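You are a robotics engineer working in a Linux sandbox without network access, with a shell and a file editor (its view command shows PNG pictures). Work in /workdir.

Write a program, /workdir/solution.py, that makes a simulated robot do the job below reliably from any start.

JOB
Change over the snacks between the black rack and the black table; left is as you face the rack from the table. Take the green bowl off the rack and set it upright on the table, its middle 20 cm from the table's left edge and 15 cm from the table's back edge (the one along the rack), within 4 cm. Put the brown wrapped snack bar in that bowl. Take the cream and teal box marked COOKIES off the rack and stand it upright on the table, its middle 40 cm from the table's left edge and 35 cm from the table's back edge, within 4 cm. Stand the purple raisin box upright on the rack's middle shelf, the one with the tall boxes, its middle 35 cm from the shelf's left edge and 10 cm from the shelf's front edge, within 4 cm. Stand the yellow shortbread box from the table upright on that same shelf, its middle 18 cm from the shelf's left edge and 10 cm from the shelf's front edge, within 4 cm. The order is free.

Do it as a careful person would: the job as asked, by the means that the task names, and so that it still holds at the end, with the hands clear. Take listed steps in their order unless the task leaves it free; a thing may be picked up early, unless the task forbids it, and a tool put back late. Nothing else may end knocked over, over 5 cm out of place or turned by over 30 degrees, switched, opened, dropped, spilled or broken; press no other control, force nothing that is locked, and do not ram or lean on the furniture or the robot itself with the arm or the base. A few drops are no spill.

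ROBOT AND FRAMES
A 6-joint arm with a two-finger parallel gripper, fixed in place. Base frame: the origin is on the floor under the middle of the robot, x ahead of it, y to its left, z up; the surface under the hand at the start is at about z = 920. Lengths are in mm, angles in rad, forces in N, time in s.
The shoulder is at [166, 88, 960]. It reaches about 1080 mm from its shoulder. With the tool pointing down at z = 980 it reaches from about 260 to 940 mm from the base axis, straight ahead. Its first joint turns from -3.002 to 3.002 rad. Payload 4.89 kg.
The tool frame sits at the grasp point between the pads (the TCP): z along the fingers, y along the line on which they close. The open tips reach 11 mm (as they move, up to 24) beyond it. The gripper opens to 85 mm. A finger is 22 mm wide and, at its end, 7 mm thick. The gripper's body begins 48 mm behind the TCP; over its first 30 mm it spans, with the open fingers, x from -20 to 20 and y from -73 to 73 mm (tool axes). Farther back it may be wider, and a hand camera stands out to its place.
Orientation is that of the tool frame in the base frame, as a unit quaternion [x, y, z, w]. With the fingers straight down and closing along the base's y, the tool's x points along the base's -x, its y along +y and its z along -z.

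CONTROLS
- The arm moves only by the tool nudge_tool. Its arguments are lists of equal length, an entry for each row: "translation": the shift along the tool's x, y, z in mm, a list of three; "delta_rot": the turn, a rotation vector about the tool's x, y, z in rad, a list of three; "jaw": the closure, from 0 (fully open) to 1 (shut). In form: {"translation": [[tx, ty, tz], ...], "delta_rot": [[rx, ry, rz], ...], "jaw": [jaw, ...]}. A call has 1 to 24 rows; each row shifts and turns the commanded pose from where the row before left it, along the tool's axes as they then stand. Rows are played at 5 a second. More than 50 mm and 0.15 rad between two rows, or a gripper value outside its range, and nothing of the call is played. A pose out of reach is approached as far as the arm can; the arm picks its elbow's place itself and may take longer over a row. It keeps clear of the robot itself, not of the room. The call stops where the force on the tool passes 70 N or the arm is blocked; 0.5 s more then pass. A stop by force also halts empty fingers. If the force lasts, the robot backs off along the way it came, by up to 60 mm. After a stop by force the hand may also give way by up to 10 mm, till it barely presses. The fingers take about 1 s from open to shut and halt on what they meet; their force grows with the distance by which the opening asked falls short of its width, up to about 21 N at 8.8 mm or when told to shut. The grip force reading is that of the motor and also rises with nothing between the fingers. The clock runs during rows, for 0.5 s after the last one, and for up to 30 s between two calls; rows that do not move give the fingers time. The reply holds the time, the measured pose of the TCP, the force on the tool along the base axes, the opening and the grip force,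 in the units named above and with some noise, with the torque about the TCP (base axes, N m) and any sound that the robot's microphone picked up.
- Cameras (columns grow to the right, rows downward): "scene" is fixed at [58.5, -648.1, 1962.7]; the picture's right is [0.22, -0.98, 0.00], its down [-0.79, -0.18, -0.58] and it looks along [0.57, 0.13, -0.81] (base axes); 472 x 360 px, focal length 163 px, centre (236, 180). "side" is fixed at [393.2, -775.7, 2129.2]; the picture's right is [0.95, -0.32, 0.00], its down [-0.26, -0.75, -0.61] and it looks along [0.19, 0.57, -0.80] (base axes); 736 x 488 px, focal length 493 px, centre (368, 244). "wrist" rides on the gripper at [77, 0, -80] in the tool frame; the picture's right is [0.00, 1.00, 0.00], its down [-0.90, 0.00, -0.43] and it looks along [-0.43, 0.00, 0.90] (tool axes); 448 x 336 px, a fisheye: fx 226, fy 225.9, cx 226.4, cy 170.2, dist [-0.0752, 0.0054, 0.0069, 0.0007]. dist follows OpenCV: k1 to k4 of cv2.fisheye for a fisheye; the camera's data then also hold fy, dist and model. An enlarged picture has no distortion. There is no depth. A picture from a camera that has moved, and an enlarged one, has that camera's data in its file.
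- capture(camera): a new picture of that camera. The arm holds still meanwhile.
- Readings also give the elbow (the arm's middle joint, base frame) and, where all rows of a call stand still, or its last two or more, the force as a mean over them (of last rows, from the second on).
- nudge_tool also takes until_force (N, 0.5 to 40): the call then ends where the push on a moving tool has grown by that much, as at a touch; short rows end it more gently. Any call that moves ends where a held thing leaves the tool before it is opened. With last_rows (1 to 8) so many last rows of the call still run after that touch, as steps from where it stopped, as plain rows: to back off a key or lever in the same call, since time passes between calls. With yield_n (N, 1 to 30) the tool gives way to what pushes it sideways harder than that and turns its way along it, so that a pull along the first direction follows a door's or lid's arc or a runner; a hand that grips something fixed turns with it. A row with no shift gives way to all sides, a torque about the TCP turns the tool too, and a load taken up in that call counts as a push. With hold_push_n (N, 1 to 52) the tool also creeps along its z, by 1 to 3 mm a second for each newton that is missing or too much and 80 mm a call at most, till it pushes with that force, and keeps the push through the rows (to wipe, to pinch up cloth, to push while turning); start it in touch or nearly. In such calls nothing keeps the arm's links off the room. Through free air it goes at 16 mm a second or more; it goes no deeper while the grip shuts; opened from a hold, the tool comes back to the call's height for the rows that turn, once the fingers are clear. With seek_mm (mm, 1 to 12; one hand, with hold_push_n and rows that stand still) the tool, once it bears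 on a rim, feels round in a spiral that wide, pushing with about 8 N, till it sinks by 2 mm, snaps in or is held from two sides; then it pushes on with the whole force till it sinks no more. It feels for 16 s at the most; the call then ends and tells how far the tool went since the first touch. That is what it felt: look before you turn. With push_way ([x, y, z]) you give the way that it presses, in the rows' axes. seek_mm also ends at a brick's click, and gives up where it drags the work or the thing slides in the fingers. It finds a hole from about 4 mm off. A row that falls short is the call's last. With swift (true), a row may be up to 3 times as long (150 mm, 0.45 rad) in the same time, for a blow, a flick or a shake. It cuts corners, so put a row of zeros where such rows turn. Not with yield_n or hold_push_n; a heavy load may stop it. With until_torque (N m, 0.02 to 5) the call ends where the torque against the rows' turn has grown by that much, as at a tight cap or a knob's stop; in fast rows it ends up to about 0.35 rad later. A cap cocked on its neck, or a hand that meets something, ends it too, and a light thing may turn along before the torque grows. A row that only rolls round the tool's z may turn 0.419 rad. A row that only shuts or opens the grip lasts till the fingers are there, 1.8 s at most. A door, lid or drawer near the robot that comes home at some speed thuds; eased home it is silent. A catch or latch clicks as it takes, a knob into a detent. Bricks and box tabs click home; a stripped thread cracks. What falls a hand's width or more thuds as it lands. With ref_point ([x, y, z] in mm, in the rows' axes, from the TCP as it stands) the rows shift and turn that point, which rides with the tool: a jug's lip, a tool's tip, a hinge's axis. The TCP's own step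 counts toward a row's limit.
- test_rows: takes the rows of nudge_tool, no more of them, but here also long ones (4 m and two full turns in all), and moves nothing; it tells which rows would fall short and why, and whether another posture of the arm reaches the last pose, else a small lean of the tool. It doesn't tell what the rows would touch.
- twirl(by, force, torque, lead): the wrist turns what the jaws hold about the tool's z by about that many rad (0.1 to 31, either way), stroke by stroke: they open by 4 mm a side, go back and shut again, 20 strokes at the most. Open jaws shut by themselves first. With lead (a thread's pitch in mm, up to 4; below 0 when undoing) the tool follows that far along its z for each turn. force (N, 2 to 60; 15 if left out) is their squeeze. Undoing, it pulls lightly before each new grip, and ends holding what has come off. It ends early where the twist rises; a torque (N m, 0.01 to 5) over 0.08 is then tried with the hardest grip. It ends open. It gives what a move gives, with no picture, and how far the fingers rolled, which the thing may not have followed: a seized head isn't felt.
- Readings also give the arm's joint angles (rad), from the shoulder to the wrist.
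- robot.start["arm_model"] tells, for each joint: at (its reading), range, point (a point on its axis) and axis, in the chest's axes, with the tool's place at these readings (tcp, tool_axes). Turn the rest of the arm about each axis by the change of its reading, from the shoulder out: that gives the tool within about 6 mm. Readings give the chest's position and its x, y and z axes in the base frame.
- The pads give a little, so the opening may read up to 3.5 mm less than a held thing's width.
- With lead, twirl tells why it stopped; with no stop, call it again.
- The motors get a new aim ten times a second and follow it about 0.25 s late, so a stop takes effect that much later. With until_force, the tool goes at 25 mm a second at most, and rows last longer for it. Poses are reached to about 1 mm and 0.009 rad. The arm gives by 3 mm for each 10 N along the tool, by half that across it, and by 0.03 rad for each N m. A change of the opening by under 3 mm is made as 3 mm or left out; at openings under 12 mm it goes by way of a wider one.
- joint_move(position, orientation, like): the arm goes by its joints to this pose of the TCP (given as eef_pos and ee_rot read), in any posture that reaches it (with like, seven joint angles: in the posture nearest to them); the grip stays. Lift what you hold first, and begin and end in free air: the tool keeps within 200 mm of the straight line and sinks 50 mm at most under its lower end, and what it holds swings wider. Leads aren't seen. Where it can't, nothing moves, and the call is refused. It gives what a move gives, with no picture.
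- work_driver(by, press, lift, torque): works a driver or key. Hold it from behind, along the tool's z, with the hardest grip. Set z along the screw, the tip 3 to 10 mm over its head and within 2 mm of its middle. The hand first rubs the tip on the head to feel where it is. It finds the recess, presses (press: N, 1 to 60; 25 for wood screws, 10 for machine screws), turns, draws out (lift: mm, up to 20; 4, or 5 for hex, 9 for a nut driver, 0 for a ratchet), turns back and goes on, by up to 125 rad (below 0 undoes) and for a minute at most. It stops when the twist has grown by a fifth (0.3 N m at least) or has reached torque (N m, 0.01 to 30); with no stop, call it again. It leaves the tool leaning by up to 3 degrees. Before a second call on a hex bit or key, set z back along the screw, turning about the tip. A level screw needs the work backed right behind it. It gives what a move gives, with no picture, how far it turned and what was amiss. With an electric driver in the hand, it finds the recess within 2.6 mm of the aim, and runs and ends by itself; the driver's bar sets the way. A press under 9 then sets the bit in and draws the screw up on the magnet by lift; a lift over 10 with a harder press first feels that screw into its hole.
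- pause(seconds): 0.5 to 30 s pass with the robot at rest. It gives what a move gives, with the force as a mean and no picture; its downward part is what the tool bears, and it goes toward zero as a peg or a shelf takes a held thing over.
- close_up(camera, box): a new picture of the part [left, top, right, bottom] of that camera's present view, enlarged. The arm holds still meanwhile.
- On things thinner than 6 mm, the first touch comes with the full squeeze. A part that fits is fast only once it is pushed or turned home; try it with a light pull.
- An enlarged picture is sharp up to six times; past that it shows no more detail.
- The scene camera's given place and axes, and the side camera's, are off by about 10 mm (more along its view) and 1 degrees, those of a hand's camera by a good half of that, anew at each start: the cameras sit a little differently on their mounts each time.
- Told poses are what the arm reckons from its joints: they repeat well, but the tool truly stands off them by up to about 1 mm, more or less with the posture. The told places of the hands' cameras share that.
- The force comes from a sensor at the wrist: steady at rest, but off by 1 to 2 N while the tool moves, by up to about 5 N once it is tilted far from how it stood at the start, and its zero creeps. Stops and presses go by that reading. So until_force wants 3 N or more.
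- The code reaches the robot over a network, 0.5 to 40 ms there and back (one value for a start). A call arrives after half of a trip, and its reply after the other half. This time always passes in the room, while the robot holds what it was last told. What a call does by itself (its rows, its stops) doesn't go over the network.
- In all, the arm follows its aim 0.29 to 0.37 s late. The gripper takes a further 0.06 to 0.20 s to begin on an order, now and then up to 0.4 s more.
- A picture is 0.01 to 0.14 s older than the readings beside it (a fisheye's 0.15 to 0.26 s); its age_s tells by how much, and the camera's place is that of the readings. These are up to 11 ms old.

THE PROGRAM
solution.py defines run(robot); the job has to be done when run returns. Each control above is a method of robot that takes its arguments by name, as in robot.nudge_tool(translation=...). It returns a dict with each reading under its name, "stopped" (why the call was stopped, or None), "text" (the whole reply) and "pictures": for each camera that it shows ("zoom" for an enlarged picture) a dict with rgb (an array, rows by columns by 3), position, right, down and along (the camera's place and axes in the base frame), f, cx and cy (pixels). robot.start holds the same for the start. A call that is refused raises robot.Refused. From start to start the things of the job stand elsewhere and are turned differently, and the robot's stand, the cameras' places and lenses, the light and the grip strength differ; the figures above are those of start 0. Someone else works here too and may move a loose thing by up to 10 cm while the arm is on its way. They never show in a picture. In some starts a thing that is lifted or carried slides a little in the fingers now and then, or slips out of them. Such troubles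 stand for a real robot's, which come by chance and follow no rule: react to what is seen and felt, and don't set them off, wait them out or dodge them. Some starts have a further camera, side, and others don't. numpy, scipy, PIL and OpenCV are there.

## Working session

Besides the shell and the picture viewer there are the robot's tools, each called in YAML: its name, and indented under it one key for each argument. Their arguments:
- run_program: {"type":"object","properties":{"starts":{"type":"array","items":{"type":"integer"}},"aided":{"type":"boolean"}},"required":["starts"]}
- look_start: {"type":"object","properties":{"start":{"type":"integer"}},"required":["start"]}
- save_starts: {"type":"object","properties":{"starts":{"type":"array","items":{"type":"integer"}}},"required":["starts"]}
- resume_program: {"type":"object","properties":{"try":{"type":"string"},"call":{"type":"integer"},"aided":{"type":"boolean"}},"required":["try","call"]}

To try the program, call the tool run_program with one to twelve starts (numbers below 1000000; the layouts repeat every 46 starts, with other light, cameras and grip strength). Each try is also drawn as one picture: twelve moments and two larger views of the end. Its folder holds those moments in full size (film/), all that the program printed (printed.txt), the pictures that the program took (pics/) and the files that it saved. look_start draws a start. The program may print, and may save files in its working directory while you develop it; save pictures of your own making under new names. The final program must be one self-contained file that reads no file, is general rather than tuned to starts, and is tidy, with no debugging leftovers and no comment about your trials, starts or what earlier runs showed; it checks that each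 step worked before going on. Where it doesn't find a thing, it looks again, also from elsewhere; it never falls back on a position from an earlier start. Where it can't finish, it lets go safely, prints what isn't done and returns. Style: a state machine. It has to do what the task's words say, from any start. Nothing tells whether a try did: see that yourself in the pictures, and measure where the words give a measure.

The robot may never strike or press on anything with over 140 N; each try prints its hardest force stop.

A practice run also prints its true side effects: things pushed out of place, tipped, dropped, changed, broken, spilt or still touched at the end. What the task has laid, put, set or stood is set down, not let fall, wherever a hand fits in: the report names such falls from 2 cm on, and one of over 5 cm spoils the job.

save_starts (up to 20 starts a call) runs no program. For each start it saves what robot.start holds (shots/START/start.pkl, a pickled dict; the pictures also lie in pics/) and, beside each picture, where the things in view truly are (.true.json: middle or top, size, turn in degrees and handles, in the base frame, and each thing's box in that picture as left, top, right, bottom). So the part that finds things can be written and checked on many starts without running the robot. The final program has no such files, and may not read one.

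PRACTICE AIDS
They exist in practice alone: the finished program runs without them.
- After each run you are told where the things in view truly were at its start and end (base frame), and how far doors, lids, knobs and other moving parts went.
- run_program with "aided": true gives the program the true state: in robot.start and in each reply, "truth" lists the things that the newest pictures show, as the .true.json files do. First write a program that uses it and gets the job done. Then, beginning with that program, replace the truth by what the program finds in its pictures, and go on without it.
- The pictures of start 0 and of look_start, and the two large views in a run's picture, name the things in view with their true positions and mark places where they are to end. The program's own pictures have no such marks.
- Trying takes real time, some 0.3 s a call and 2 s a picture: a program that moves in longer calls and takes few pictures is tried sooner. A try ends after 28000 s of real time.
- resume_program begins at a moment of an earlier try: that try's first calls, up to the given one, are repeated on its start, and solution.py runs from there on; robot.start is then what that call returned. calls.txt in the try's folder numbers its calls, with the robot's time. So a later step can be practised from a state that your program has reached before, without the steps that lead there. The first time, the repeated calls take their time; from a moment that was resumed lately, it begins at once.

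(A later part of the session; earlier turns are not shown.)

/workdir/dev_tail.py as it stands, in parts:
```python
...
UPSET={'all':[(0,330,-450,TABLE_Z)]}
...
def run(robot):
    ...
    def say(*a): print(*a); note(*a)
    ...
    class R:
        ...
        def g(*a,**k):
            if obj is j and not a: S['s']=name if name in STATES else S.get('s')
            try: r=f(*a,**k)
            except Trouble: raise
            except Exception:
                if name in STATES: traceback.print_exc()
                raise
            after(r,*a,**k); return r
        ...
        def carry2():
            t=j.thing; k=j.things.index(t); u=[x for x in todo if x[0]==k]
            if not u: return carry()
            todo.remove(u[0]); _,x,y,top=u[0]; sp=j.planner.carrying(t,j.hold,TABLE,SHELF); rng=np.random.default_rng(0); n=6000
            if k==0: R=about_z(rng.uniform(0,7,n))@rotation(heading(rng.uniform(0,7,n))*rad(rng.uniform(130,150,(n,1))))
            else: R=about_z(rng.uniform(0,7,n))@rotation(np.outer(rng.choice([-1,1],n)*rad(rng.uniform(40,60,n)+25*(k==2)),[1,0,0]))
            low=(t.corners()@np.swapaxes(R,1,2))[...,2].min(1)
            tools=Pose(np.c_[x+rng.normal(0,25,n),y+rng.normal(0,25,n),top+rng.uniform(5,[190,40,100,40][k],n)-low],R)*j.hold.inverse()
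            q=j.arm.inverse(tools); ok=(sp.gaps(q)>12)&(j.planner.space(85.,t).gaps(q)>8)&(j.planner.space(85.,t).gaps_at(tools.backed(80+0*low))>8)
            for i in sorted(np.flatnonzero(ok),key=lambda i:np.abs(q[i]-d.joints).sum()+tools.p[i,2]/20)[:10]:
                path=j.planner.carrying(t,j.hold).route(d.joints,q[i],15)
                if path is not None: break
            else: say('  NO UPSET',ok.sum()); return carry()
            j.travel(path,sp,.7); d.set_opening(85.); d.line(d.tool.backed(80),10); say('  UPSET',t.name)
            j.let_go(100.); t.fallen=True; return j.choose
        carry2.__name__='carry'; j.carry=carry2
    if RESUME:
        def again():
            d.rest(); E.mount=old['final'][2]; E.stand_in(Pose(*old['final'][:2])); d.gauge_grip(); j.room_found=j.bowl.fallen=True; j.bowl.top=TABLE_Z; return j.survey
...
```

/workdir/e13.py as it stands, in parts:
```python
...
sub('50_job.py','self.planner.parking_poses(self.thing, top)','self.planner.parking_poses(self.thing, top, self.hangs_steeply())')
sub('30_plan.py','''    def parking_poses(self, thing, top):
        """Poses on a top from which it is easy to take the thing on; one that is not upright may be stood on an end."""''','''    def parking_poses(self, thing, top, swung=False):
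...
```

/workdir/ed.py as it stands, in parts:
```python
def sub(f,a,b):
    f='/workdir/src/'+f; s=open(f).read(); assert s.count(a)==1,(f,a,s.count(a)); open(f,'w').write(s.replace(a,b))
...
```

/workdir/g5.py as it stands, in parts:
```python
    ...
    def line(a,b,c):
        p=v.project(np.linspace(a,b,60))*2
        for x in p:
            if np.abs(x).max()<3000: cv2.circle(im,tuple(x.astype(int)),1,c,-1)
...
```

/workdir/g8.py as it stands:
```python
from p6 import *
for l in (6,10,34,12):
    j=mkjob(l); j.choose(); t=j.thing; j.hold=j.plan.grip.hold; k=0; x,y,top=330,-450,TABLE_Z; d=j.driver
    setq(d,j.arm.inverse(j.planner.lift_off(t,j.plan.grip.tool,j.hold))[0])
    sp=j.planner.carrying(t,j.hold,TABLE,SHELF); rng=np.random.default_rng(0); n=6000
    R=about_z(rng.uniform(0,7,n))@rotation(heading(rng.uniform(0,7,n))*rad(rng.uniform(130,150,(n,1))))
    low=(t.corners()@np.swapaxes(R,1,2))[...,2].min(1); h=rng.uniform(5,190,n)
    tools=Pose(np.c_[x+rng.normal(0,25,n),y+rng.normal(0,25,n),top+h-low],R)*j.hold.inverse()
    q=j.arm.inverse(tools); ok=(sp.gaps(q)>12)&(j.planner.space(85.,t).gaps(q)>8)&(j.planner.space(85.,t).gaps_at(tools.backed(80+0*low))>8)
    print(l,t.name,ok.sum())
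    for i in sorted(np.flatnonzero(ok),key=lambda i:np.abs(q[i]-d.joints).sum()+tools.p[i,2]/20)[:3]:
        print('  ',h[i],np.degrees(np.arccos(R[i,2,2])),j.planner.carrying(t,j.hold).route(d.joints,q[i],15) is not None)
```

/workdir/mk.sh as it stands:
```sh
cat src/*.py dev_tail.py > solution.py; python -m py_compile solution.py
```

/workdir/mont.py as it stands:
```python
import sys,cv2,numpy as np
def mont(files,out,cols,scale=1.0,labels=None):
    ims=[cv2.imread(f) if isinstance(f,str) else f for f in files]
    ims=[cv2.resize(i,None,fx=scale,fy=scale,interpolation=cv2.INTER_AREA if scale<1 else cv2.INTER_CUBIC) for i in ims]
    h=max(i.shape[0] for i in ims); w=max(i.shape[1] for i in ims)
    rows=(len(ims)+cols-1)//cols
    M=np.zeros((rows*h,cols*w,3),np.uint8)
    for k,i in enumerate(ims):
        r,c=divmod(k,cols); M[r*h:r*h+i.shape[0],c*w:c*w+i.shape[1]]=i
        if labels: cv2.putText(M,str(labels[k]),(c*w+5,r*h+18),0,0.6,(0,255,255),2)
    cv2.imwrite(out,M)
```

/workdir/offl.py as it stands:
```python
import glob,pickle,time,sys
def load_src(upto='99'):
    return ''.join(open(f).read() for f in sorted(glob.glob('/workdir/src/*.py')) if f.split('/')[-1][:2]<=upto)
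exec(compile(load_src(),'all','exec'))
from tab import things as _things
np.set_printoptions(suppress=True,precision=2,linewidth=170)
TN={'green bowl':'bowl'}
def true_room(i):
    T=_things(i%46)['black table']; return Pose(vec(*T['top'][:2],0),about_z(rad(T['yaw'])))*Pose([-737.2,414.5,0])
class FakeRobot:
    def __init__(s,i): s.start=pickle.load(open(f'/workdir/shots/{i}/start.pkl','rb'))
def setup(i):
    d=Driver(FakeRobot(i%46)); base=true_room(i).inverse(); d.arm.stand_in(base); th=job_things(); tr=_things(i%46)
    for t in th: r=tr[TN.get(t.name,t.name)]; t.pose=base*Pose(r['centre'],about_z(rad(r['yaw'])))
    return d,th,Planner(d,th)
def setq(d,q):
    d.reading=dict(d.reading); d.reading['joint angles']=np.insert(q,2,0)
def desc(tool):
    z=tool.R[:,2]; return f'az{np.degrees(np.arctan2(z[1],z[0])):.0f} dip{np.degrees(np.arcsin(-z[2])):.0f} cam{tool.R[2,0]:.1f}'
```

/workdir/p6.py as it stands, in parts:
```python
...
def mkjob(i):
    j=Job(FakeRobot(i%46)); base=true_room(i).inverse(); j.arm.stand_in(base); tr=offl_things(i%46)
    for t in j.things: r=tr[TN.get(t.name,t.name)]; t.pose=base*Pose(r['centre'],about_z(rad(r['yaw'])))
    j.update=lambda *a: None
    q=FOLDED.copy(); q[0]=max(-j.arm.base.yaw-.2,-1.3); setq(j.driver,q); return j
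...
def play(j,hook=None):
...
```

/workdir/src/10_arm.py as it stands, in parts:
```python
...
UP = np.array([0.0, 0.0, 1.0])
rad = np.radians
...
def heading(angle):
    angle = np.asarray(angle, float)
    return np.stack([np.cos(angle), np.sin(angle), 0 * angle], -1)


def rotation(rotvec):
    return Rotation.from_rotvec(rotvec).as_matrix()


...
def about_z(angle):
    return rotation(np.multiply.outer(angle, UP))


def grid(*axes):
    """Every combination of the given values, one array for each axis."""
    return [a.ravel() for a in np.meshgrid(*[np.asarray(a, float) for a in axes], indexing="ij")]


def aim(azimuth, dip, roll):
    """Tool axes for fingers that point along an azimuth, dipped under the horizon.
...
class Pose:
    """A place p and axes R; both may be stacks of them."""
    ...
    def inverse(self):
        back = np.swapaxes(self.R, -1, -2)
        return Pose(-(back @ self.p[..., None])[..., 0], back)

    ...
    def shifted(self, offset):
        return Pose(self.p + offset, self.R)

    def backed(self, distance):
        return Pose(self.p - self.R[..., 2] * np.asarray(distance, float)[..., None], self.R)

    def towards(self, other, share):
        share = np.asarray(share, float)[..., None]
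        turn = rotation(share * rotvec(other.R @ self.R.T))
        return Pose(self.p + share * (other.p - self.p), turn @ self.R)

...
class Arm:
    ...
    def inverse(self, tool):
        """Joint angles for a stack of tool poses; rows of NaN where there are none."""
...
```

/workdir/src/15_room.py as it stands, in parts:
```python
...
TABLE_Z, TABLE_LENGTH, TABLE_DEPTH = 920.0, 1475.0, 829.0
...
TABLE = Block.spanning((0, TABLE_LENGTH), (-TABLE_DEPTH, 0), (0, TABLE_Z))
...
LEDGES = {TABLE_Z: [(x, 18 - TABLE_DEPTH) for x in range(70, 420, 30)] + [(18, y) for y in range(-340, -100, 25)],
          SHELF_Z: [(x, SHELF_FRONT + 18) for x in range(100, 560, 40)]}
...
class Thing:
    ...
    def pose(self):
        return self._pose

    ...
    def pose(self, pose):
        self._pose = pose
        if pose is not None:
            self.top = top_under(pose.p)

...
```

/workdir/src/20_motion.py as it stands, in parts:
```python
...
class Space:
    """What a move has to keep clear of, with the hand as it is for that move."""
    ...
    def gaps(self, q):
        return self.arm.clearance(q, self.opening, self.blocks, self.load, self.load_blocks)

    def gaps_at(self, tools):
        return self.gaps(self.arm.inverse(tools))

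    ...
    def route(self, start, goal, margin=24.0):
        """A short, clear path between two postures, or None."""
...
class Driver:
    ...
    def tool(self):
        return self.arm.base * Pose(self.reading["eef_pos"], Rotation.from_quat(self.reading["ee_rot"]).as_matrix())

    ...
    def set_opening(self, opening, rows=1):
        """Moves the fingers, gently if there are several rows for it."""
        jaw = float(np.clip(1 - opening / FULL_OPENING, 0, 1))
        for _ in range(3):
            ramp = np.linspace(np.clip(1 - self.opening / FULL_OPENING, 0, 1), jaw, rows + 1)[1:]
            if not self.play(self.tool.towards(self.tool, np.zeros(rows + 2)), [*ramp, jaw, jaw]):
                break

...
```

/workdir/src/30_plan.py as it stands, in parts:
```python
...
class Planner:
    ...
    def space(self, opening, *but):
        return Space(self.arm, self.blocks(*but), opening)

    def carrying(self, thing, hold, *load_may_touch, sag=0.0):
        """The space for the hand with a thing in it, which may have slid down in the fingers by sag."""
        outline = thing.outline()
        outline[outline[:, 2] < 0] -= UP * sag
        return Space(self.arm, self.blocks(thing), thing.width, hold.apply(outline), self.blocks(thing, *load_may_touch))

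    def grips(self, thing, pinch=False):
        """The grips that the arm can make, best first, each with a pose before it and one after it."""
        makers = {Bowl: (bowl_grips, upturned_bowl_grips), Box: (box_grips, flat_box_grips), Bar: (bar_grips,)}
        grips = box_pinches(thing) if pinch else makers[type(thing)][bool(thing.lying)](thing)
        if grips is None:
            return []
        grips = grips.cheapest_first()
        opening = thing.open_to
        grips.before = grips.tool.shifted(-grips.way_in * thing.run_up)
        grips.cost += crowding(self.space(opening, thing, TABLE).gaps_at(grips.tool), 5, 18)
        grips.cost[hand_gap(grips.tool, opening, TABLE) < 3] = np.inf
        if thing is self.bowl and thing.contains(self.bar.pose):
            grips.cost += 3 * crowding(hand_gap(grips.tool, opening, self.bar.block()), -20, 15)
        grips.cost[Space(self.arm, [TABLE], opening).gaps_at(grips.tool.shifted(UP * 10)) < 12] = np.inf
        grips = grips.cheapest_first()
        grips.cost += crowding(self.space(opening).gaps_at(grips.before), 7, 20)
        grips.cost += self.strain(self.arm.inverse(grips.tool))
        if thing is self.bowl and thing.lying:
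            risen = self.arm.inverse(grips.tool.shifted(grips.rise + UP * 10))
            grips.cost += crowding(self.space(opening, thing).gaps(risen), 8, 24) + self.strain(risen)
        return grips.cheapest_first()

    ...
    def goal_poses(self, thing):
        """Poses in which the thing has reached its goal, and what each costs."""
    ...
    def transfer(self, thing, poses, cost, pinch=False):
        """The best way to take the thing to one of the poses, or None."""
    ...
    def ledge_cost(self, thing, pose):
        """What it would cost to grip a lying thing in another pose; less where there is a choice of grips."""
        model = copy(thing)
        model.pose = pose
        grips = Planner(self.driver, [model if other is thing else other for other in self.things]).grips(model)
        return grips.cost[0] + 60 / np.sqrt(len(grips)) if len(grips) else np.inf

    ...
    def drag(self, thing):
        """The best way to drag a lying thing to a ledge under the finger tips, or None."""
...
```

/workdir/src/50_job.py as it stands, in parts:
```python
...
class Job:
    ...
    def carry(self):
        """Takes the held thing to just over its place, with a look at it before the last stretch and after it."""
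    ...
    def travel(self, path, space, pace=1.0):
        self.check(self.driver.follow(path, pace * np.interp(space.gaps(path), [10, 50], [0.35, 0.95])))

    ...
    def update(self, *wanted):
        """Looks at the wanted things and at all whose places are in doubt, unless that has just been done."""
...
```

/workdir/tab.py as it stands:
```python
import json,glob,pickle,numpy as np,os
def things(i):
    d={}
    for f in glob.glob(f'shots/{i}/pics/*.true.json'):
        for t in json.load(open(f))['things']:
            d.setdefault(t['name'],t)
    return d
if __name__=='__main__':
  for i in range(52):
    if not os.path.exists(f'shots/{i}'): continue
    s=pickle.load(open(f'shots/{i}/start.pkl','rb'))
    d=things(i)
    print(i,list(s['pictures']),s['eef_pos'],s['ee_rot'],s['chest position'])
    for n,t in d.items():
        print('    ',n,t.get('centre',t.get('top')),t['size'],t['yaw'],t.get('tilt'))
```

```bash
cd /workdir && cat > g10.py <<'E'
from p6 import *
j=mkjob(10); t=j.things[0]; P=j.planner; print(t.pose.p,j.arm.pivot)
for p in ([288,342],[280,335],[270,345],[295,350]):
    t.pose=Pose([*p,1289.5]); g=P.grips(t); print(p,len(g),g.cost[:6].round() if len(g) else '',[desc(g.tool[i]) for i in range(min(len(g),5))],P.transfer(t,*P.goal_poses(t)) is not None)
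    azimuth,dip,roll=grid(rad(np.arange(0,360,5)),rad(np.arange(4,63,2)),[np.pi/2,-np.pi/2])
    wall=t.pose.p-heading(azimuth)*62+UP*(36-t.size[2]/2); tool=Pose(wall,aim(azimuth,dip,roll)).backed(9+0*dip)
    q=j.arm.inverse(tool); gaps=P.space(38,t).gaps(q); ok=gaps>5
    print('  reach dips',np.unique(np.degrees(dip[np.isfinite(q[:,0])]).round()),'clear',np.unique(np.degrees(dip[ok]).round()))
    k=np.flatnonzero(ok&(dip==dip[ok].max())); print('  ',np.degrees(azimuth[k]),np.degrees(roll[k]),gaps[k],q[k,2])
E
python g10.py
```

```text
[ 250.71  258.67 1290.  ] [-337.67 -507.77  960.1 ]
[288, 342] 0  [] False
  reach dips [ 4.  6.  8. 10. 12. 14. 16. 18. 20. 22. 24. 26. 28. 30. 32.] clear [28. 30. 32.]
   [55. 55.] [ 90. -90.] [6.87 6.87] [0.16 0.16]
[280, 335] 12 [52. 52. 52. 52. 52. 52.] ['az55 dip31 cam-0.0', 'az55 dip31 cam-0.0', 'az50 dip31 cam-0.0', 'az50 dip31 cam-0.0', 'az60 dip31 cam-0.0'] True
  reach dips [ 4.  6.  8. 10. 12. 14. 16. 18. 20. 22. 24. 26. 28. 30. 32. 34.] clear [28. 30. 32. 34.]
   [50. 50. 55. 55. 60. 60.] [ 90. -90.  90. -90.  90. -90.] [7.26 7.26 7.26 7.26 7.26 7.26] [0.21 0.21 0.24 0.24 0.21 0.21]
[270, 345] 10 [53. 53. 53. 53. 53. 53.] ['az55 dip31 cam-0.0', 'az55 dip31 cam-0.0', 'az60 dip31 cam-0.0', 'az60 dip31 cam-0.0', 'az50 dip31 cam-0.0'] True
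  reach dips [ 4.  6.  8. 10. 12. 14. 16. 18. 20. 22. 24. 26. 28. 30. 32. 34.] clear [28. 30. 32. 34.]
   [50. 50. 55. 55. 60. 60.] [ 90. -90.  90. -90.  90. -90.] [7.26 7.26 7.26 7.26 7.26 7.26] [0.15 0.15 0.19 0.19 0.17 0.17]
[295, 350] 0  [] False
  reach dips [ 4.  6.  8. 10. 12. 14. 16. 18. 20. 22. 24. 26. 28.] clear []Traceback (most recent call last):
  File "/workdir/g10.py", line 9, in <module>
    k=np.flatnonzero(ok&(dip==dip[ok].max())); print('  ',np.degrees(azimuth[k]),np.degrees(roll[k]),gaps[k],q[k,2])
                              ~~~~~~~~~~~^^
    return umr_maximum(a, axis, None, out, keepdims, initial, where)
ValueError: zero-size array to reduction operation maximum which has no identity
```

```bash
cd /workdir && python - <<'E'
from ed import *
sub('30_plan.py','''        grips.cost[Space(self.arm, [TABLE], opening).gaps_at(grips.tool.shifted(UP * 10)) < 12] = np.inf
''','''        fingers_clear = grips.tool.shifted(UP * (0 if thing.on_shelf else 10))
        grips.cost[Space(self.arm, [TABLE], opening).gaps_at(fingers_clear) < 12] = np.inf
''')
s=open('dev_tail.py').read()
s=s.replace("rad(rng.uniform(130,150,(n,1)))","rad(rng.uniform(153,168,(n,1)))").replace("[190,40,100,40]","[260,40,100,40]")
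open('dev_tail.py','w').write(s)
E
sed -i 's/rng.uniform(130,150/rng.uniform(153,168/; s/uniform(5,190/uniform(5,260/' g8.py; python g8.py; python g10.py 2>&1 | grep '^\[' | cut -c1-200; sh mk.sh
```

```text
6 green bowl 22
   189.03405639329503 153.53599175480278 True
   209.44294702702416 155.50858026123836 True
   217.46992106215595 157.05135555941916 True
10 green bowl 10
   199.44995166230126 153.09854566787018 True
   229.67008564190445 155.87959659067207 True
   228.91142221819482 154.14985831916204 True
34 green bowl 22
   220.17107757036638 155.1485593417406 True
   223.17629503892593 155.30527475586482 True
   230.55264547566907 158.33883386352844 True
12 green bowl 15
   220.736843203254 154.06213150411418 True
   214.19817096915972 154.30476065012797 True
   230.70964721202478 154.22271762350653 True
[ 250.71  258.67 1290.  ] [-337.67 -507.77  960.1 ]
[288, 342] 8 [57. 57. 58. 58. 59. 59.] ['az55 dip31 cam-0.0', 'az55 dip31 cam-0.0', 'az50 dip31 cam-0.0', 'az50 dip31 cam-0.0', 'az60 dip31 cam-0.0'] True
[280, 335] 22 [52. 52. 52. 52. 52. 52.] ['az55 dip31 cam-0.0', 'az55 dip31 cam-0.0', 'az50 dip31 cam-0.0', 'az50 dip31 cam-0.0', 'az60 dip31 cam-0.0'] True
[270, 345] 16 [53. 53. 53. 53. 53. 53.] ['az55 dip31 cam-0.0', 'az55 dip31 cam-0.0', 'az60 dip31 cam-0.0', 'az60 dip31 cam-0.0', 'az50 dip31 cam-0.0'] True
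[295, 350] 0  [] False
```

run_program:
  starts: [34,10,12]
  aided: true

```text
start 34: the program ran to its end; ended at 572 s after 251 calls; force stops 0; side effects: none; picture: runs/064_start34/film.png
truly, at the start (base frame, mm): bowl middle [862.0, 38.0, 1290.0], turned 105.0 degrees; black table top [780.0, -729.0, 920.0], turned -45.0 degrees; cookie box middle [966.0, -179.0, 1327.0], turned 19.0 degrees; raisin box middle [441.0, -316.0, 987.0], turned -60.0 degrees; rack's box shelf top [1048.0, 83.0, 1265.0], turned -45.0 degrees; shortbread box middle [757.0, -473.0, 957.0], turned 45.0 degrees; snack bar middle [737.0, -220.0, 931.0], turned 29.0 degrees
truly, at the end (base frame, mm): bowl middle [587.0, -158.0, 945.0], turned -134.0 degrees; black table top [780.0, -729.0, 920.0], turned -45.0 degrees; cookie box middle [585.0, -443.0, 982.0], turned 35.0 degrees; raisin box middle [837.0, -5.0, 1332.0], turned 16.0 degrees; rack's box shelf top [1048.0, 83.0, 1265.0], turned -45.0 degrees; shortbread box middle [717.0, 118.0, 1302.0], turned 85.0 degrees; snack bar middle [578.0, -157.0, 959.0], turned 0.0 degrees; mug middle [861.0, -126.0, 1614.0], turned -98.0 degrees; bowl middle [982.0, -232.0, 1602.0], turned -45.0 degrees
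  TEXT lift ['heard: thud']
  UPSET green bowl
All done.
t 572 real 470 pics 59 room [3.6 2.2 0.1]

start 10: the program ran to its end; ended at 706 s after 309 calls; force stops 0; side effects: none; picture: runs/064_start10/film.png
truly, at the start (base frame, mm): bowl middle [1018.0, 126.0, 1290.0], turned -41.0 degrees; black table top [886.0, -694.0, 920.0], turned -45.0 degrees; cookie box middle [1100.0, -106.0, 1327.0], turned 120.0 degrees; raisin box middle [571.0, -314.0, 987.0], turned 125.0 degrees; rack's box shelf top [1154.0, 118.0, 1265.0], turned -45.0 degrees; shortbread box middle [863.0, -438.0, 957.0], turned 45.0 degrees; snack bar middle [795.0, -66.0, 931.0], turned -35.0 degrees
truly, at the end (base frame, mm): bowl middle [696.0, -124.0, 945.0], turned -125.0 degrees; black table top [886.0, -694.0, 920.0], turned -45.0 degrees; cookie box middle [695.0, -409.0, 982.0], turned -125.0 degrees; raisin box middle [943.0, 30.0, 1332.0], turned -165.0 degrees; rack's box shelf top [1154.0, 118.0, 1265.0], turned -45.0 degrees; shortbread box middle [826.0, 151.0, 1302.0], turned 75.0 degrees; snack bar middle [688.0, -125.0, 959.0], turned 0.0 degrees; mug middle [967.0, -90.0, 1614.0], turned -98.0 degrees; bowl middle [1088.0, -197.0, 1602.0], turned -45.0 degrees
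truly, parts that move: left table drawer slides from 0 (shut) to 330 (open) mm: 0 at the start, 0 to 0 on the way, 0 at the end
  TEXT lift ['heard: thud']
  UPSET green bowl
  STROKE [ 474.2  149.2 1327. ] -14.0 [ 378.5  190.2 1335.4] [[-0.79, 0.21, 0.58], [0.61, 0.27, 0.74], [-0.0, 0.94, -0.34]]
  STROKE [ 492.8  135.2 1327. ] 170.0 [ 394.7  172.1 1335.4] [[-0.73, 0.23, 0.64], [0.68, 0.25, 0.68], [-0.0, 0.94, -0.34]]
All done.
t 706 real 561 pics 69 room [ 0.5 -1.6 -0.1]

start 12: the program ran to its end; ended at 839 s after 371 calls; force stops 0; side effects: none; picture: runs/064_start12/film.png
truly, at the start (base frame, mm): bowl middle [879.0, 18.0, 1290.0], turned -93.0 degrees; black table top [744.0, -765.0, 920.0], turned -45.0 degrees; cookie box middle [948.0, -208.0, 1327.0], turned -112.0 degrees; raisin box middle [433.0, -386.0, 987.0], turned -94.0 degrees; shortbread box middle [681.0, -571.0, 957.0], turned -100.0 degrees; snack bar middle [879.0, -412.0, 931.0], turned -21.0 degrees
truly, at the end (base frame, mm): bowl middle [552.0, -197.0, 945.0], turned 175.0 degrees; black table top [744.0, -765.0, 920.0], turned -45.0 degrees; cookie box middle [549.0, -478.0, 982.0], turned -144.0 degrees; raisin box middle [798.0, -42.0, 1332.0], turned -4.0 degrees; rack's box shelf top [1012.0, 47.0, 1265.0], turned -45.0 degrees; shortbread box middle [682.0, 79.0, 1302.0], turned 35.0 degrees; snack bar middle [544.0, -192.0, 959.0], turned -30.0 degrees; mug middle [825.0, -161.0, 1614.0], turned -98.0 degrees; bowl middle [947.0, -268.0, 1602.0], turned -45.0 degrees
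truly, parts that move: pastry box flap turns from 0 (shut) to 170 (open) degrees: -0 at the start, -0 to -0 on the way, -0 at the end; left table drawer slides from 0 (shut) to 330 (open) mm: 0 at the start, 0 to 0 on the way, 0 at the end
  follow 13 green bowl [ 82. -17.   0.] err [-68.4 -54.2   0. ]
The green bowl is not where it was.
  TEXT lift ['heard: thud']
  UPSET green bowl
  PLAY carry stopped in row 6: the held thing left the tool; the commande [ 298.9 -546.4 1058.9] aim [ 378.3 -412.4 1120.4] 
carry: the green bowl has left the fingers
All done.
t 839 real 699 pics 83 room [2.7 2.  0.1]
```

```bash
cd /workdir && python - <<'E'
s=open('dev_tail.py').read()
a="            if k==0: R=about_z"
new='''            if k==0:
                P=j.planner; t.fallen=True; flip=rotation([np.pi,0,0]); keep=t.pose
                t.pose=min((Pose([*e,944.5],flip) for e in LEDGES[TABLE_Z]),key=lambda p:P.ledge_cost(t,p)); g=P.grips(t)
                g=g[int(np.argmax(np.abs(g.hold.R-j.hold.R).max((1,2))<.1)) if 0 else int(np.argmin(np.abs(g.hold.R[:,2,:]*0+g.hold.R[:,:,2]-j.hold.R[:,2]).sum(1).round(1)))]
                top_=g.tool.shifted(g.rise); path=P.carrying(t,j.hold).route(d.joints,j.arm.inverse(top_.shifted(UP*25))[0],12)
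                if path is None: say('  NO PATH'); t.pose=keep; return carry()
                j.travel(path,sp,.7); d.line(top_,4,until_force=4); sh=np.linspace(0,1,25)[1:]
                d.play(d.tool.towards(g.tool,sh),1-np.interp(sh,[0,1],[12,66])/85,until_force=12); d.line(g.before,4); say('  UPSET',t.name)
                j.hold=None; t.doubt=20.; d.set_opening(85.); j.update(); say('  now',t.pose.p,t.lying)
                if t.lying:
                    P.tracks=lambda th,turn:[Pose(np.linspace(th.pose.p,th.pose.p+[60,200,0],31),about_z(np.zeros(31)))]; j.plan=P.drag(t); del P.tracks
                    if j.plan: return j.approach
                return j.choose
'''
s=s.replace(a,new+a)
open('dev_tail.py','w').write(s)
E
sh mk.sh
```

```text
(no output)
```

run_program:
  starts: [34,6]
  aided: true

```text
start 34: the program ran to its end; ended at 637 s after 274 calls; force stops 0; side effects: none; picture: runs/065_start34/film.png
truly, at the start (base frame, mm): bowl middle [862.0, 38.0, 1290.0], turned 105.0 degrees; black table top [780.0, -729.0, 920.0], turned -45.0 degrees; cookie box middle [966.0, -179.0, 1327.0], turned 19.0 degrees; raisin box middle [441.0, -316.0, 987.0], turned -60.0 degrees; rack's box shelf top [1048.0, 83.0, 1265.0], turned -45.0 degrees; shortbread box middle [757.0, -473.0, 957.0], turned 45.0 degrees; snack bar middle [737.0, -220.0, 931.0], turned 29.0 degrees
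truly, at the end (base frame, mm): bowl middle [585.0, -157.0, 945.0], turned 169.0 degrees; black table top [780.0, -729.0, 920.0], turned -45.0 degrees; cookie box middle [585.0, -442.0, 982.0], turned 34.0 degrees; raisin box middle [838.0, -4.0, 1332.0], turned 16.0 degrees; rack's box shelf top [1048.0, 83.0, 1265.0], turned -45.0 degrees; shortbread box middle [718.0, 118.0, 1302.0], turned 85.0 degrees; snack bar middle [577.0, -153.0, 959.0], turned -15.0 degrees; mug middle [861.0, -126.0, 1614.0], turned -98.0 degrees; bowl middle [982.0, -232.0, 1602.0], turned -45.0 degrees
truly, parts that move: left table drawer slides from 0 (shut) to 330 (open) mm: 0 at the start, 0 to 0 on the way, 0 at the end
  UPSET green bowl
  now [ 264.4 -828.4  944.5] True
  PLAY drag None [ 295.1 -728.3  980.1] aim [ 294.4 -728.4  992.8] ([-1.5, 0.42, 1.47, 1.9, 1.57, -0.71], "[0.08, -0.02, 0.0]\nopening: 30.1\ngrasp_force: 0.0\njoint angles: [-1.496, 0.424, 0.0, 1.473, 1.899, 1.571, -0.707]\nelbow: [80.0, -174.2, 1347.0]\njoints allow a turn about the tool's z of: [3.665, -2.269]\nchest position: [0.0, 0.0, 960.0]\nchest axes: [[1.0, 0.0, 0.0], [0.0, 1.0, 0.0], [0.0, 0.0, 1.0]]")
  PLAY drag None [ 324.8 -627.8  943.6] aim [ 324.4 -628.4  992.8] ([-1.34, 0.42, 1.57, 2.0, 1.57, -0.55], " [0.06, -0.07, 0.0]\nopening: 30.1\ngrasp_force: 0.1\njoint angles: [-1.342, 0.424, 0.0, 1.574, 2.0, 1.571, -0.553]\nelbow: [107.1, -168.1, 1347.0]\njoints allow a turn about the tool's z of: [3.491, -2.443]\nchest position: [0.0, 0.0, 960.0]\nchest axes: [[1.0, 0.0, 0.0], [0.0, 1.0, 0.0], [0.0, 0.0, 1.0]]")
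All done.
t 637 real 473 pics 62 room [ 3.6 -0.1  0.1]

start 6: the program ran to its end; ended at 629 s after 276 calls; force stops 0; side effects: shortbread box broken; picture: runs/065_start6/film.png
truly, at the start (base frame, mm): bowl middle [963.0, 114.0, 1290.0], turned -79.0 degrees; black table top [815.0, -694.0, 920.0], turned -45.0 degrees; cookie box middle [1001.0, -144.0, 1327.0], turned 19.0 degrees; raisin box middle [501.0, -254.0, 987.0], turned -9.0 degrees; rack's box shelf top [1083.0, 118.0, 1265.0], turned -45.0 degrees; shortbread box middle [828.0, -415.0, 957.0], turned 58.0 degrees; snack bar middle [771.0, -174.0, 931.0], turned 55.0 degrees
truly, at the end (base frame, mm): bowl middle [620.0, -123.0, 945.0], turned -83.0 degrees; black table top [815.0, -694.0, 920.0], turned -45.0 degrees; cookie box middle [620.0, -408.0, 982.0], turned 45.0 degrees; raisin box middle [871.0, 30.0, 1332.0], turned -125.0 degrees; rack's box shelf top [1083.0, 118.0, 1265.0], turned -45.0 degrees; shortbread box middle [752.0, 148.0, 1300.0], turned 75.0 degrees; snack bar middle [611.0, -122.0, 959.0], turned 0.0 degrees; mug middle [896.0, -90.0, 1614.0], turned -98.0 degrees; bowl middle [1018.0, -197.0, 1602.0], turned -45.0 degrees
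truly, parts that move: left table drawer slides from 0 (shut) to 330 (open) mm: 0 at the start, 0 to 0 on the way, 0 at the end
  tune 8 fit 1.01 [ 6.2  0.9 -0.1]
  tune 11 fit 1.03 [ 6.2  0.9 -0.1]
  tune 13 fit 1.03 [ 6.2  0.9 -0.1]
  TEXT lift ['heard: thud']
  PLAY lift stopped in row 11: the held thing left the tool; the command [ 346.9 -410.6 1159.6] aim [ 304.3 -566.9 1107.7] 
carry: the green bowl has left the fingers
  PLAY approach None [ 558.5 -329.7  998.9] aim [ 561.4 -329.3  989. ] ([-1.05, 0.98, 0.7, 1.23, 0.52, 1.11], ".12]\nopening: 85.6\ngrasp_force: 0.2\njoint angles: [-1.051, 0.984, 0.0, 0.702, 1.234, 0.522, 1.107]\nelbow: [241.9, -304.2, 1194.9]\njoints allow a turn about the tool's z of: [1.92, -4.189]\nchest position: [-0.5, 0.6, 959.8]\nchest axes: [[1.0, 0.0, 0.0007], [0.0, 1.0, -0.0006], [-0.0007, 0.0006, 1.0]]")
  follow 31 shortbread box [-57. -50.   0.] err [ 26.2 -70.5  -8.3]
The shortbread box is not where it was.
  PLAY approach None [ 534.8 -293.5 1041.9] aim [ 533.8 -295.2 1053.2] ([-0.96, 0.83, 0.79, 1.48, 0.82, 0.76], "[0.19, -0.17, 0.02]\nopening: 85.1\ngrasp_force: 0.1\njoint angles: [-0.955, 0.826, 0.0, 0.789, 1.482, 0.82, 0.763]\nelbow: [245.9, -251.0, 1248.2]\njoints allow a turn about the tool's z of: [2.269, -3.84]\nchest position: [-0.0, 0.1, 960.0]\nchest axes: [[1.0, 0.0, 0.0], [0.0, 1.0, 0.0], [0.0, 0.0, 1.0]]")
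   inhand 38 carry short dc 24 [-6. -0. 14.] tilt 6 err [-3. -1.  2.] true tilt 7
The shortbread box has shifted in the fingers.
All done.
t 629 real 451 pics 64 room [ 3.6  0.9 -0.1]
```

```bash
cd /workdir && grep -E "short" runs/065_start6/notes.txt | cut -c1-150 | head -20; echo; grep -E "bowl|took|drag" runs/065_start34/notes.txt | cut -c1-130 | head -24; cat sl.py; python sl.py 065_start6 '[29,30,31,32,33,34]' v/a.png 0.9 3
```

```text
[74]   search 10 shortbread box 8 merit 1.92 [ 555. -207.  958.] yaw 103 tilt 0 err [ 0.5  0.1 -0.2]
[311]   search 30 shortbread box 2 merit 2.22 [ 551. -207.  958.] yaw 104 tilt 0 err [0.8 1.6 0.7]
[311] PLAN shortbread box az88 dip27 cam0.9 cost34 lowFalse to [  99.  139. 1302.]
[318]   follow 31 shortbread box [-57. -50.   0.] err [ 26.2 -70.5  -8.3]
[339]   search 33 shortbread box 2 merit 2.12 [ 494. -254.  958.] yaw 113 tilt 0 err [ 0.3  1.5 -0.8]
[354]   search 35 shortbread box 2 merit 2.18 [ 494. -255.  958.] yaw 114 tilt 0 err [-1.   1.6  0.1]
[354] PLAN shortbread box az98 dip30 cam0.9 cost34 lowFalse to [  99.  139. 1302.]
[362]   follow 36 shortbread box same err [-1.   1.6  0.1]
[373]    inhand 37 lift short dc 0 [0. 0. 0.] tilt 0 err [-1.  0. -9.] true tilt 1
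[380]    inhand 38 carry short dc 24 [-6. -0. 14.] tilt 6 err [-3. -1.  2.] true tilt 7
[385]    inhand 39 carry short dc 0 [0. 0. 0.] tilt 6 err [-3. -1.  1.] true tilt 6
[409]   search 41 shortbread box 2 merit 1.93 [  99.  133. 1302.] yaw 120 tilt 0 err [-2.9  4.3  0.1]
[606]   search 61 shortbread box 2 merit 1.96 [ 100.  134. 1302.] yaw 120 tilt 0 err [-2.4  3.2  0.5]

[75]   search 10 green bowl 3 merit 1.89 [ 255.  187. 1290.] yaw 0 tilt 0 err [ 1.3 -0.7  0. ]
[97]   search 12 green bowl 2 merit 1.92 [ 254.  185. 1290.] yaw 0 tilt 0 err [1.1 1.8 0. ]
[97] PLAN green bowl az85 dip55 cam-0.0 cost11 lowFalse to [ 200. -150.  944.]
[105]   follow 13 green bowl same err [1.1 1.8 0. ]
[110] took 3.1 19.4 give 0.43
[140]   UPSET green bowl
[161]   search 15 green bowl 2 merit 1.96 [ 264. -828.  944.] yaw 0 tilt 180 err [-0.7 -1.   0. ]
[170]   follow 16 green bowl same err [-0.7 -1.   0. ]
[181]   PLAY drag None [ 295.1 -728.3  980.1] aim [ 294.4 -728.4  992.8] ([-1.5, 0.42, 1.47, 1.9, 1.57, -0.71], "[0.08, -0.02, 0.0
[185]   PLAY drag None [ 324.8 -627.8  943.6] aim [ 324.4 -628.4  992.8] ([-1.34, 0.42, 1.57, 2.0, 1.57, -0.55], " [0.06, -0.07, 0
[202]   search 18 green bowl 2 merit 1.94 [ 270. -816.  944.] yaw 0 tilt 180 err [-1.1 -1.4  0. ]
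[217]   search 20 green bowl 2 merit 2.03 [ 270. -817.  944.] yaw 0 tilt 180 err [-0.7 -1.9  0. ]
[217] PLAN green bowl az51 dip-0 cam-0.0 cost0 lowFalse to [ 200. -150.  944.]
[235]   follow 21 green bowl same err [-0.7 -1.9  0. ]
[246] took 2.8 18.7 give 0.43
[287]   search 23 green bowl 2 merit 2.13 [ 197. -148.  944.] yaw 0 tilt 0 err [-0.6 -1.5  0. ]
[313] took 33.5 13.0 give 0.43
[396] took 41.2 9.7 give 0.43
[461] took 34.1 13.5 give 0.43
[521]   search 49 green bowl 2 merit 2.11 [ 197. -148.  944.] yaw 0 tilt 0 err [-1.6 -1.5  0. ]
[551] took 33.5 11.3 give 0.43
[558]   follow 53 green bowl same err [-1.6 -1.5  0. ]
[581]   search 55 green bowl 2 merit 1.58 [ 202. -146.  944.] yaw 0 tilt 0 err [-3.5  0.3  0. ]
import sys,pickle
from mont import *
L=pickle.load(open(f'runs/{sys.argv[1]}/log.pkl','rb'))
ids=[i for i in eval(sys.argv[2]) if 0<i<len(L)]
mont([L[i]['pic']['rgb'][...,::-1].copy() for i in ids],sys.argv[3] if len(sys.argv)>3 else 'v/a.png',int(sys.argv[5]) if len(sys.argv)>5 else 5,float(sys.argv[4]) if len(sys.argv)>4 else 0.72,[f"{i} {L[i]['state']}" for i in ids])
```

View /workdir/v/a.png

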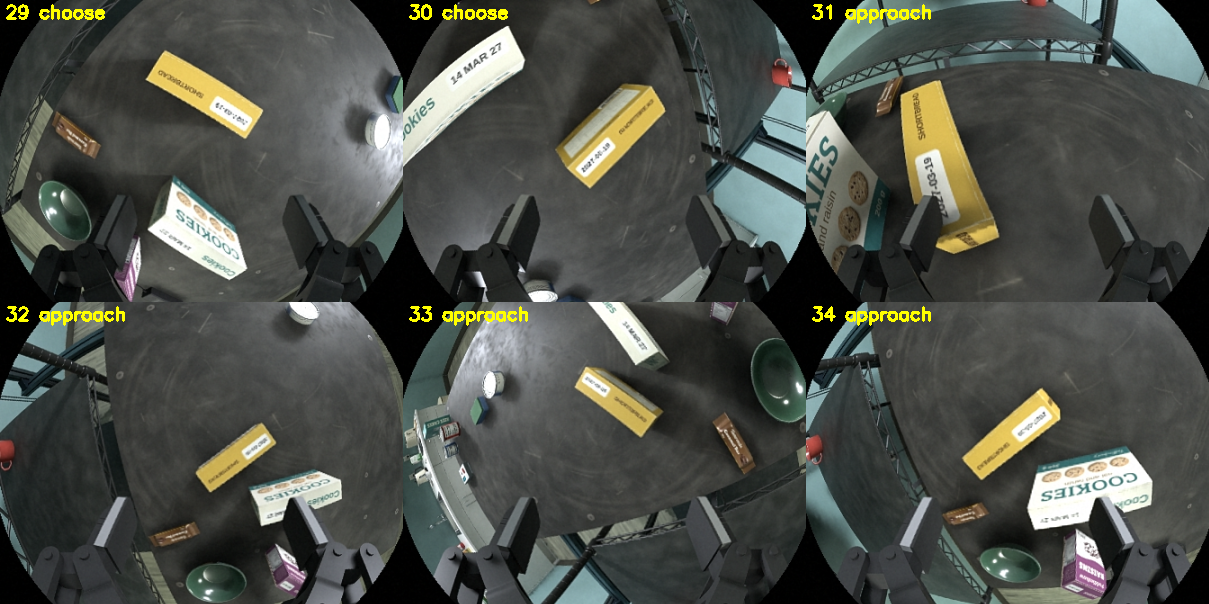

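```bash
cd /workdir && sed -n 1,95p src/10_arm.py
```

```text
# ----------------------------------------------------------------------------
# Small geometry
# ----------------------------------------------------------------------------
UP = np.array([0.0, 0.0, 1.0])
rad = np.radians


def vec(*values):
    return np.array(values, float)


def unit(v):
    return v / (np.linalg.norm(v, axis=-1, keepdims=True) + 1e-12)


def wrap(angle, period=2 * np.pi):
    return (angle + period / 2) % period - period / 2


def heading(angle):
    angle = np.asarray(angle, float)
    return np.stack([np.cos(angle), np.sin(angle), 0 * angle], -1)


def rotation(rotvec):
    return Rotation.from_rotvec(rotvec).as_matrix()


def rotvec(matrix):
    return Rotation.from_matrix(matrix).as_rotvec()


def about_z(angle):
    return rotation(np.multiply.outer(angle, UP))


def grid(*axes):
    """Every combination of the given values, one array for each axis."""
    return [a.ravel() for a in np.meshgrid(*[np.asarray(a, float) for a in axes], indexing="ij")]


def aim(azimuth, dip, roll):
    """Tool axes for fingers that point along an azimuth, dipped under the horizon.

    The camera hangs under the hand at roll 0 and rides on top of it at roll pi.
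    """
    azimuth, dip, roll = np.broadcast_arrays(azimuth, dip, roll)
    ahead = heading(azimuth)
    z = ahead * np.cos(dip)[..., None] - UP * np.sin(dip)[..., None]
    under = -ahead * np.sin(dip)[..., None] - UP * np.cos(dip)[..., None]
    x = under * np.cos(roll)[..., None] + np.cross(z, under) * np.sin(roll)[..., None]
    return np.stack([x, np.cross(z, x), z], -1)


class Pose:
    """A place p and axes R; both may be stacks of them."""

    def __init__(self, p, R=np.eye(3)):
        self.p, self.R = np.asarray(p, float), np.asarray(R, float)

    def __mul__(self, other):
        return Pose(self.p + (self.R @ other.p[..., None])[..., 0], self.R @ other.R)

    def __getitem__(self, index):
        return Pose(self.p[index], self.R[index])

    def inverse(self):
        back = np.swapaxes(self.R, -1, -2)
        return Pose(-(back @ self.p[..., None])[..., 0], back)

    def apply(self, points):
        return points @ np.swapaxes(self.R, -1, -2) + self.p[..., None, :]

    def shifted(self, offset):
        return Pose(self.p + offset, self.R)

    def backed(self, distance):
        return Pose(self.p - self.R[..., 2] * np.asarray(distance, float)[..., None], self.R)

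    def towards(self, other, share):
        share = np.asarray(share, float)[..., None]
        turn = rotation(share * rotvec(other.R @ self.R.T))
        return Pose(self.p + share * (other.p - self.p), turn @ self.R)

    @property
    def yaw(self):
        return np.arctan2(self.R[..., 1, 0], self.R[..., 0, 0])

    @property
    def tilt(self):
        return np.arccos(np.clip(self.R[..., 2, 2], -1, 1))
```

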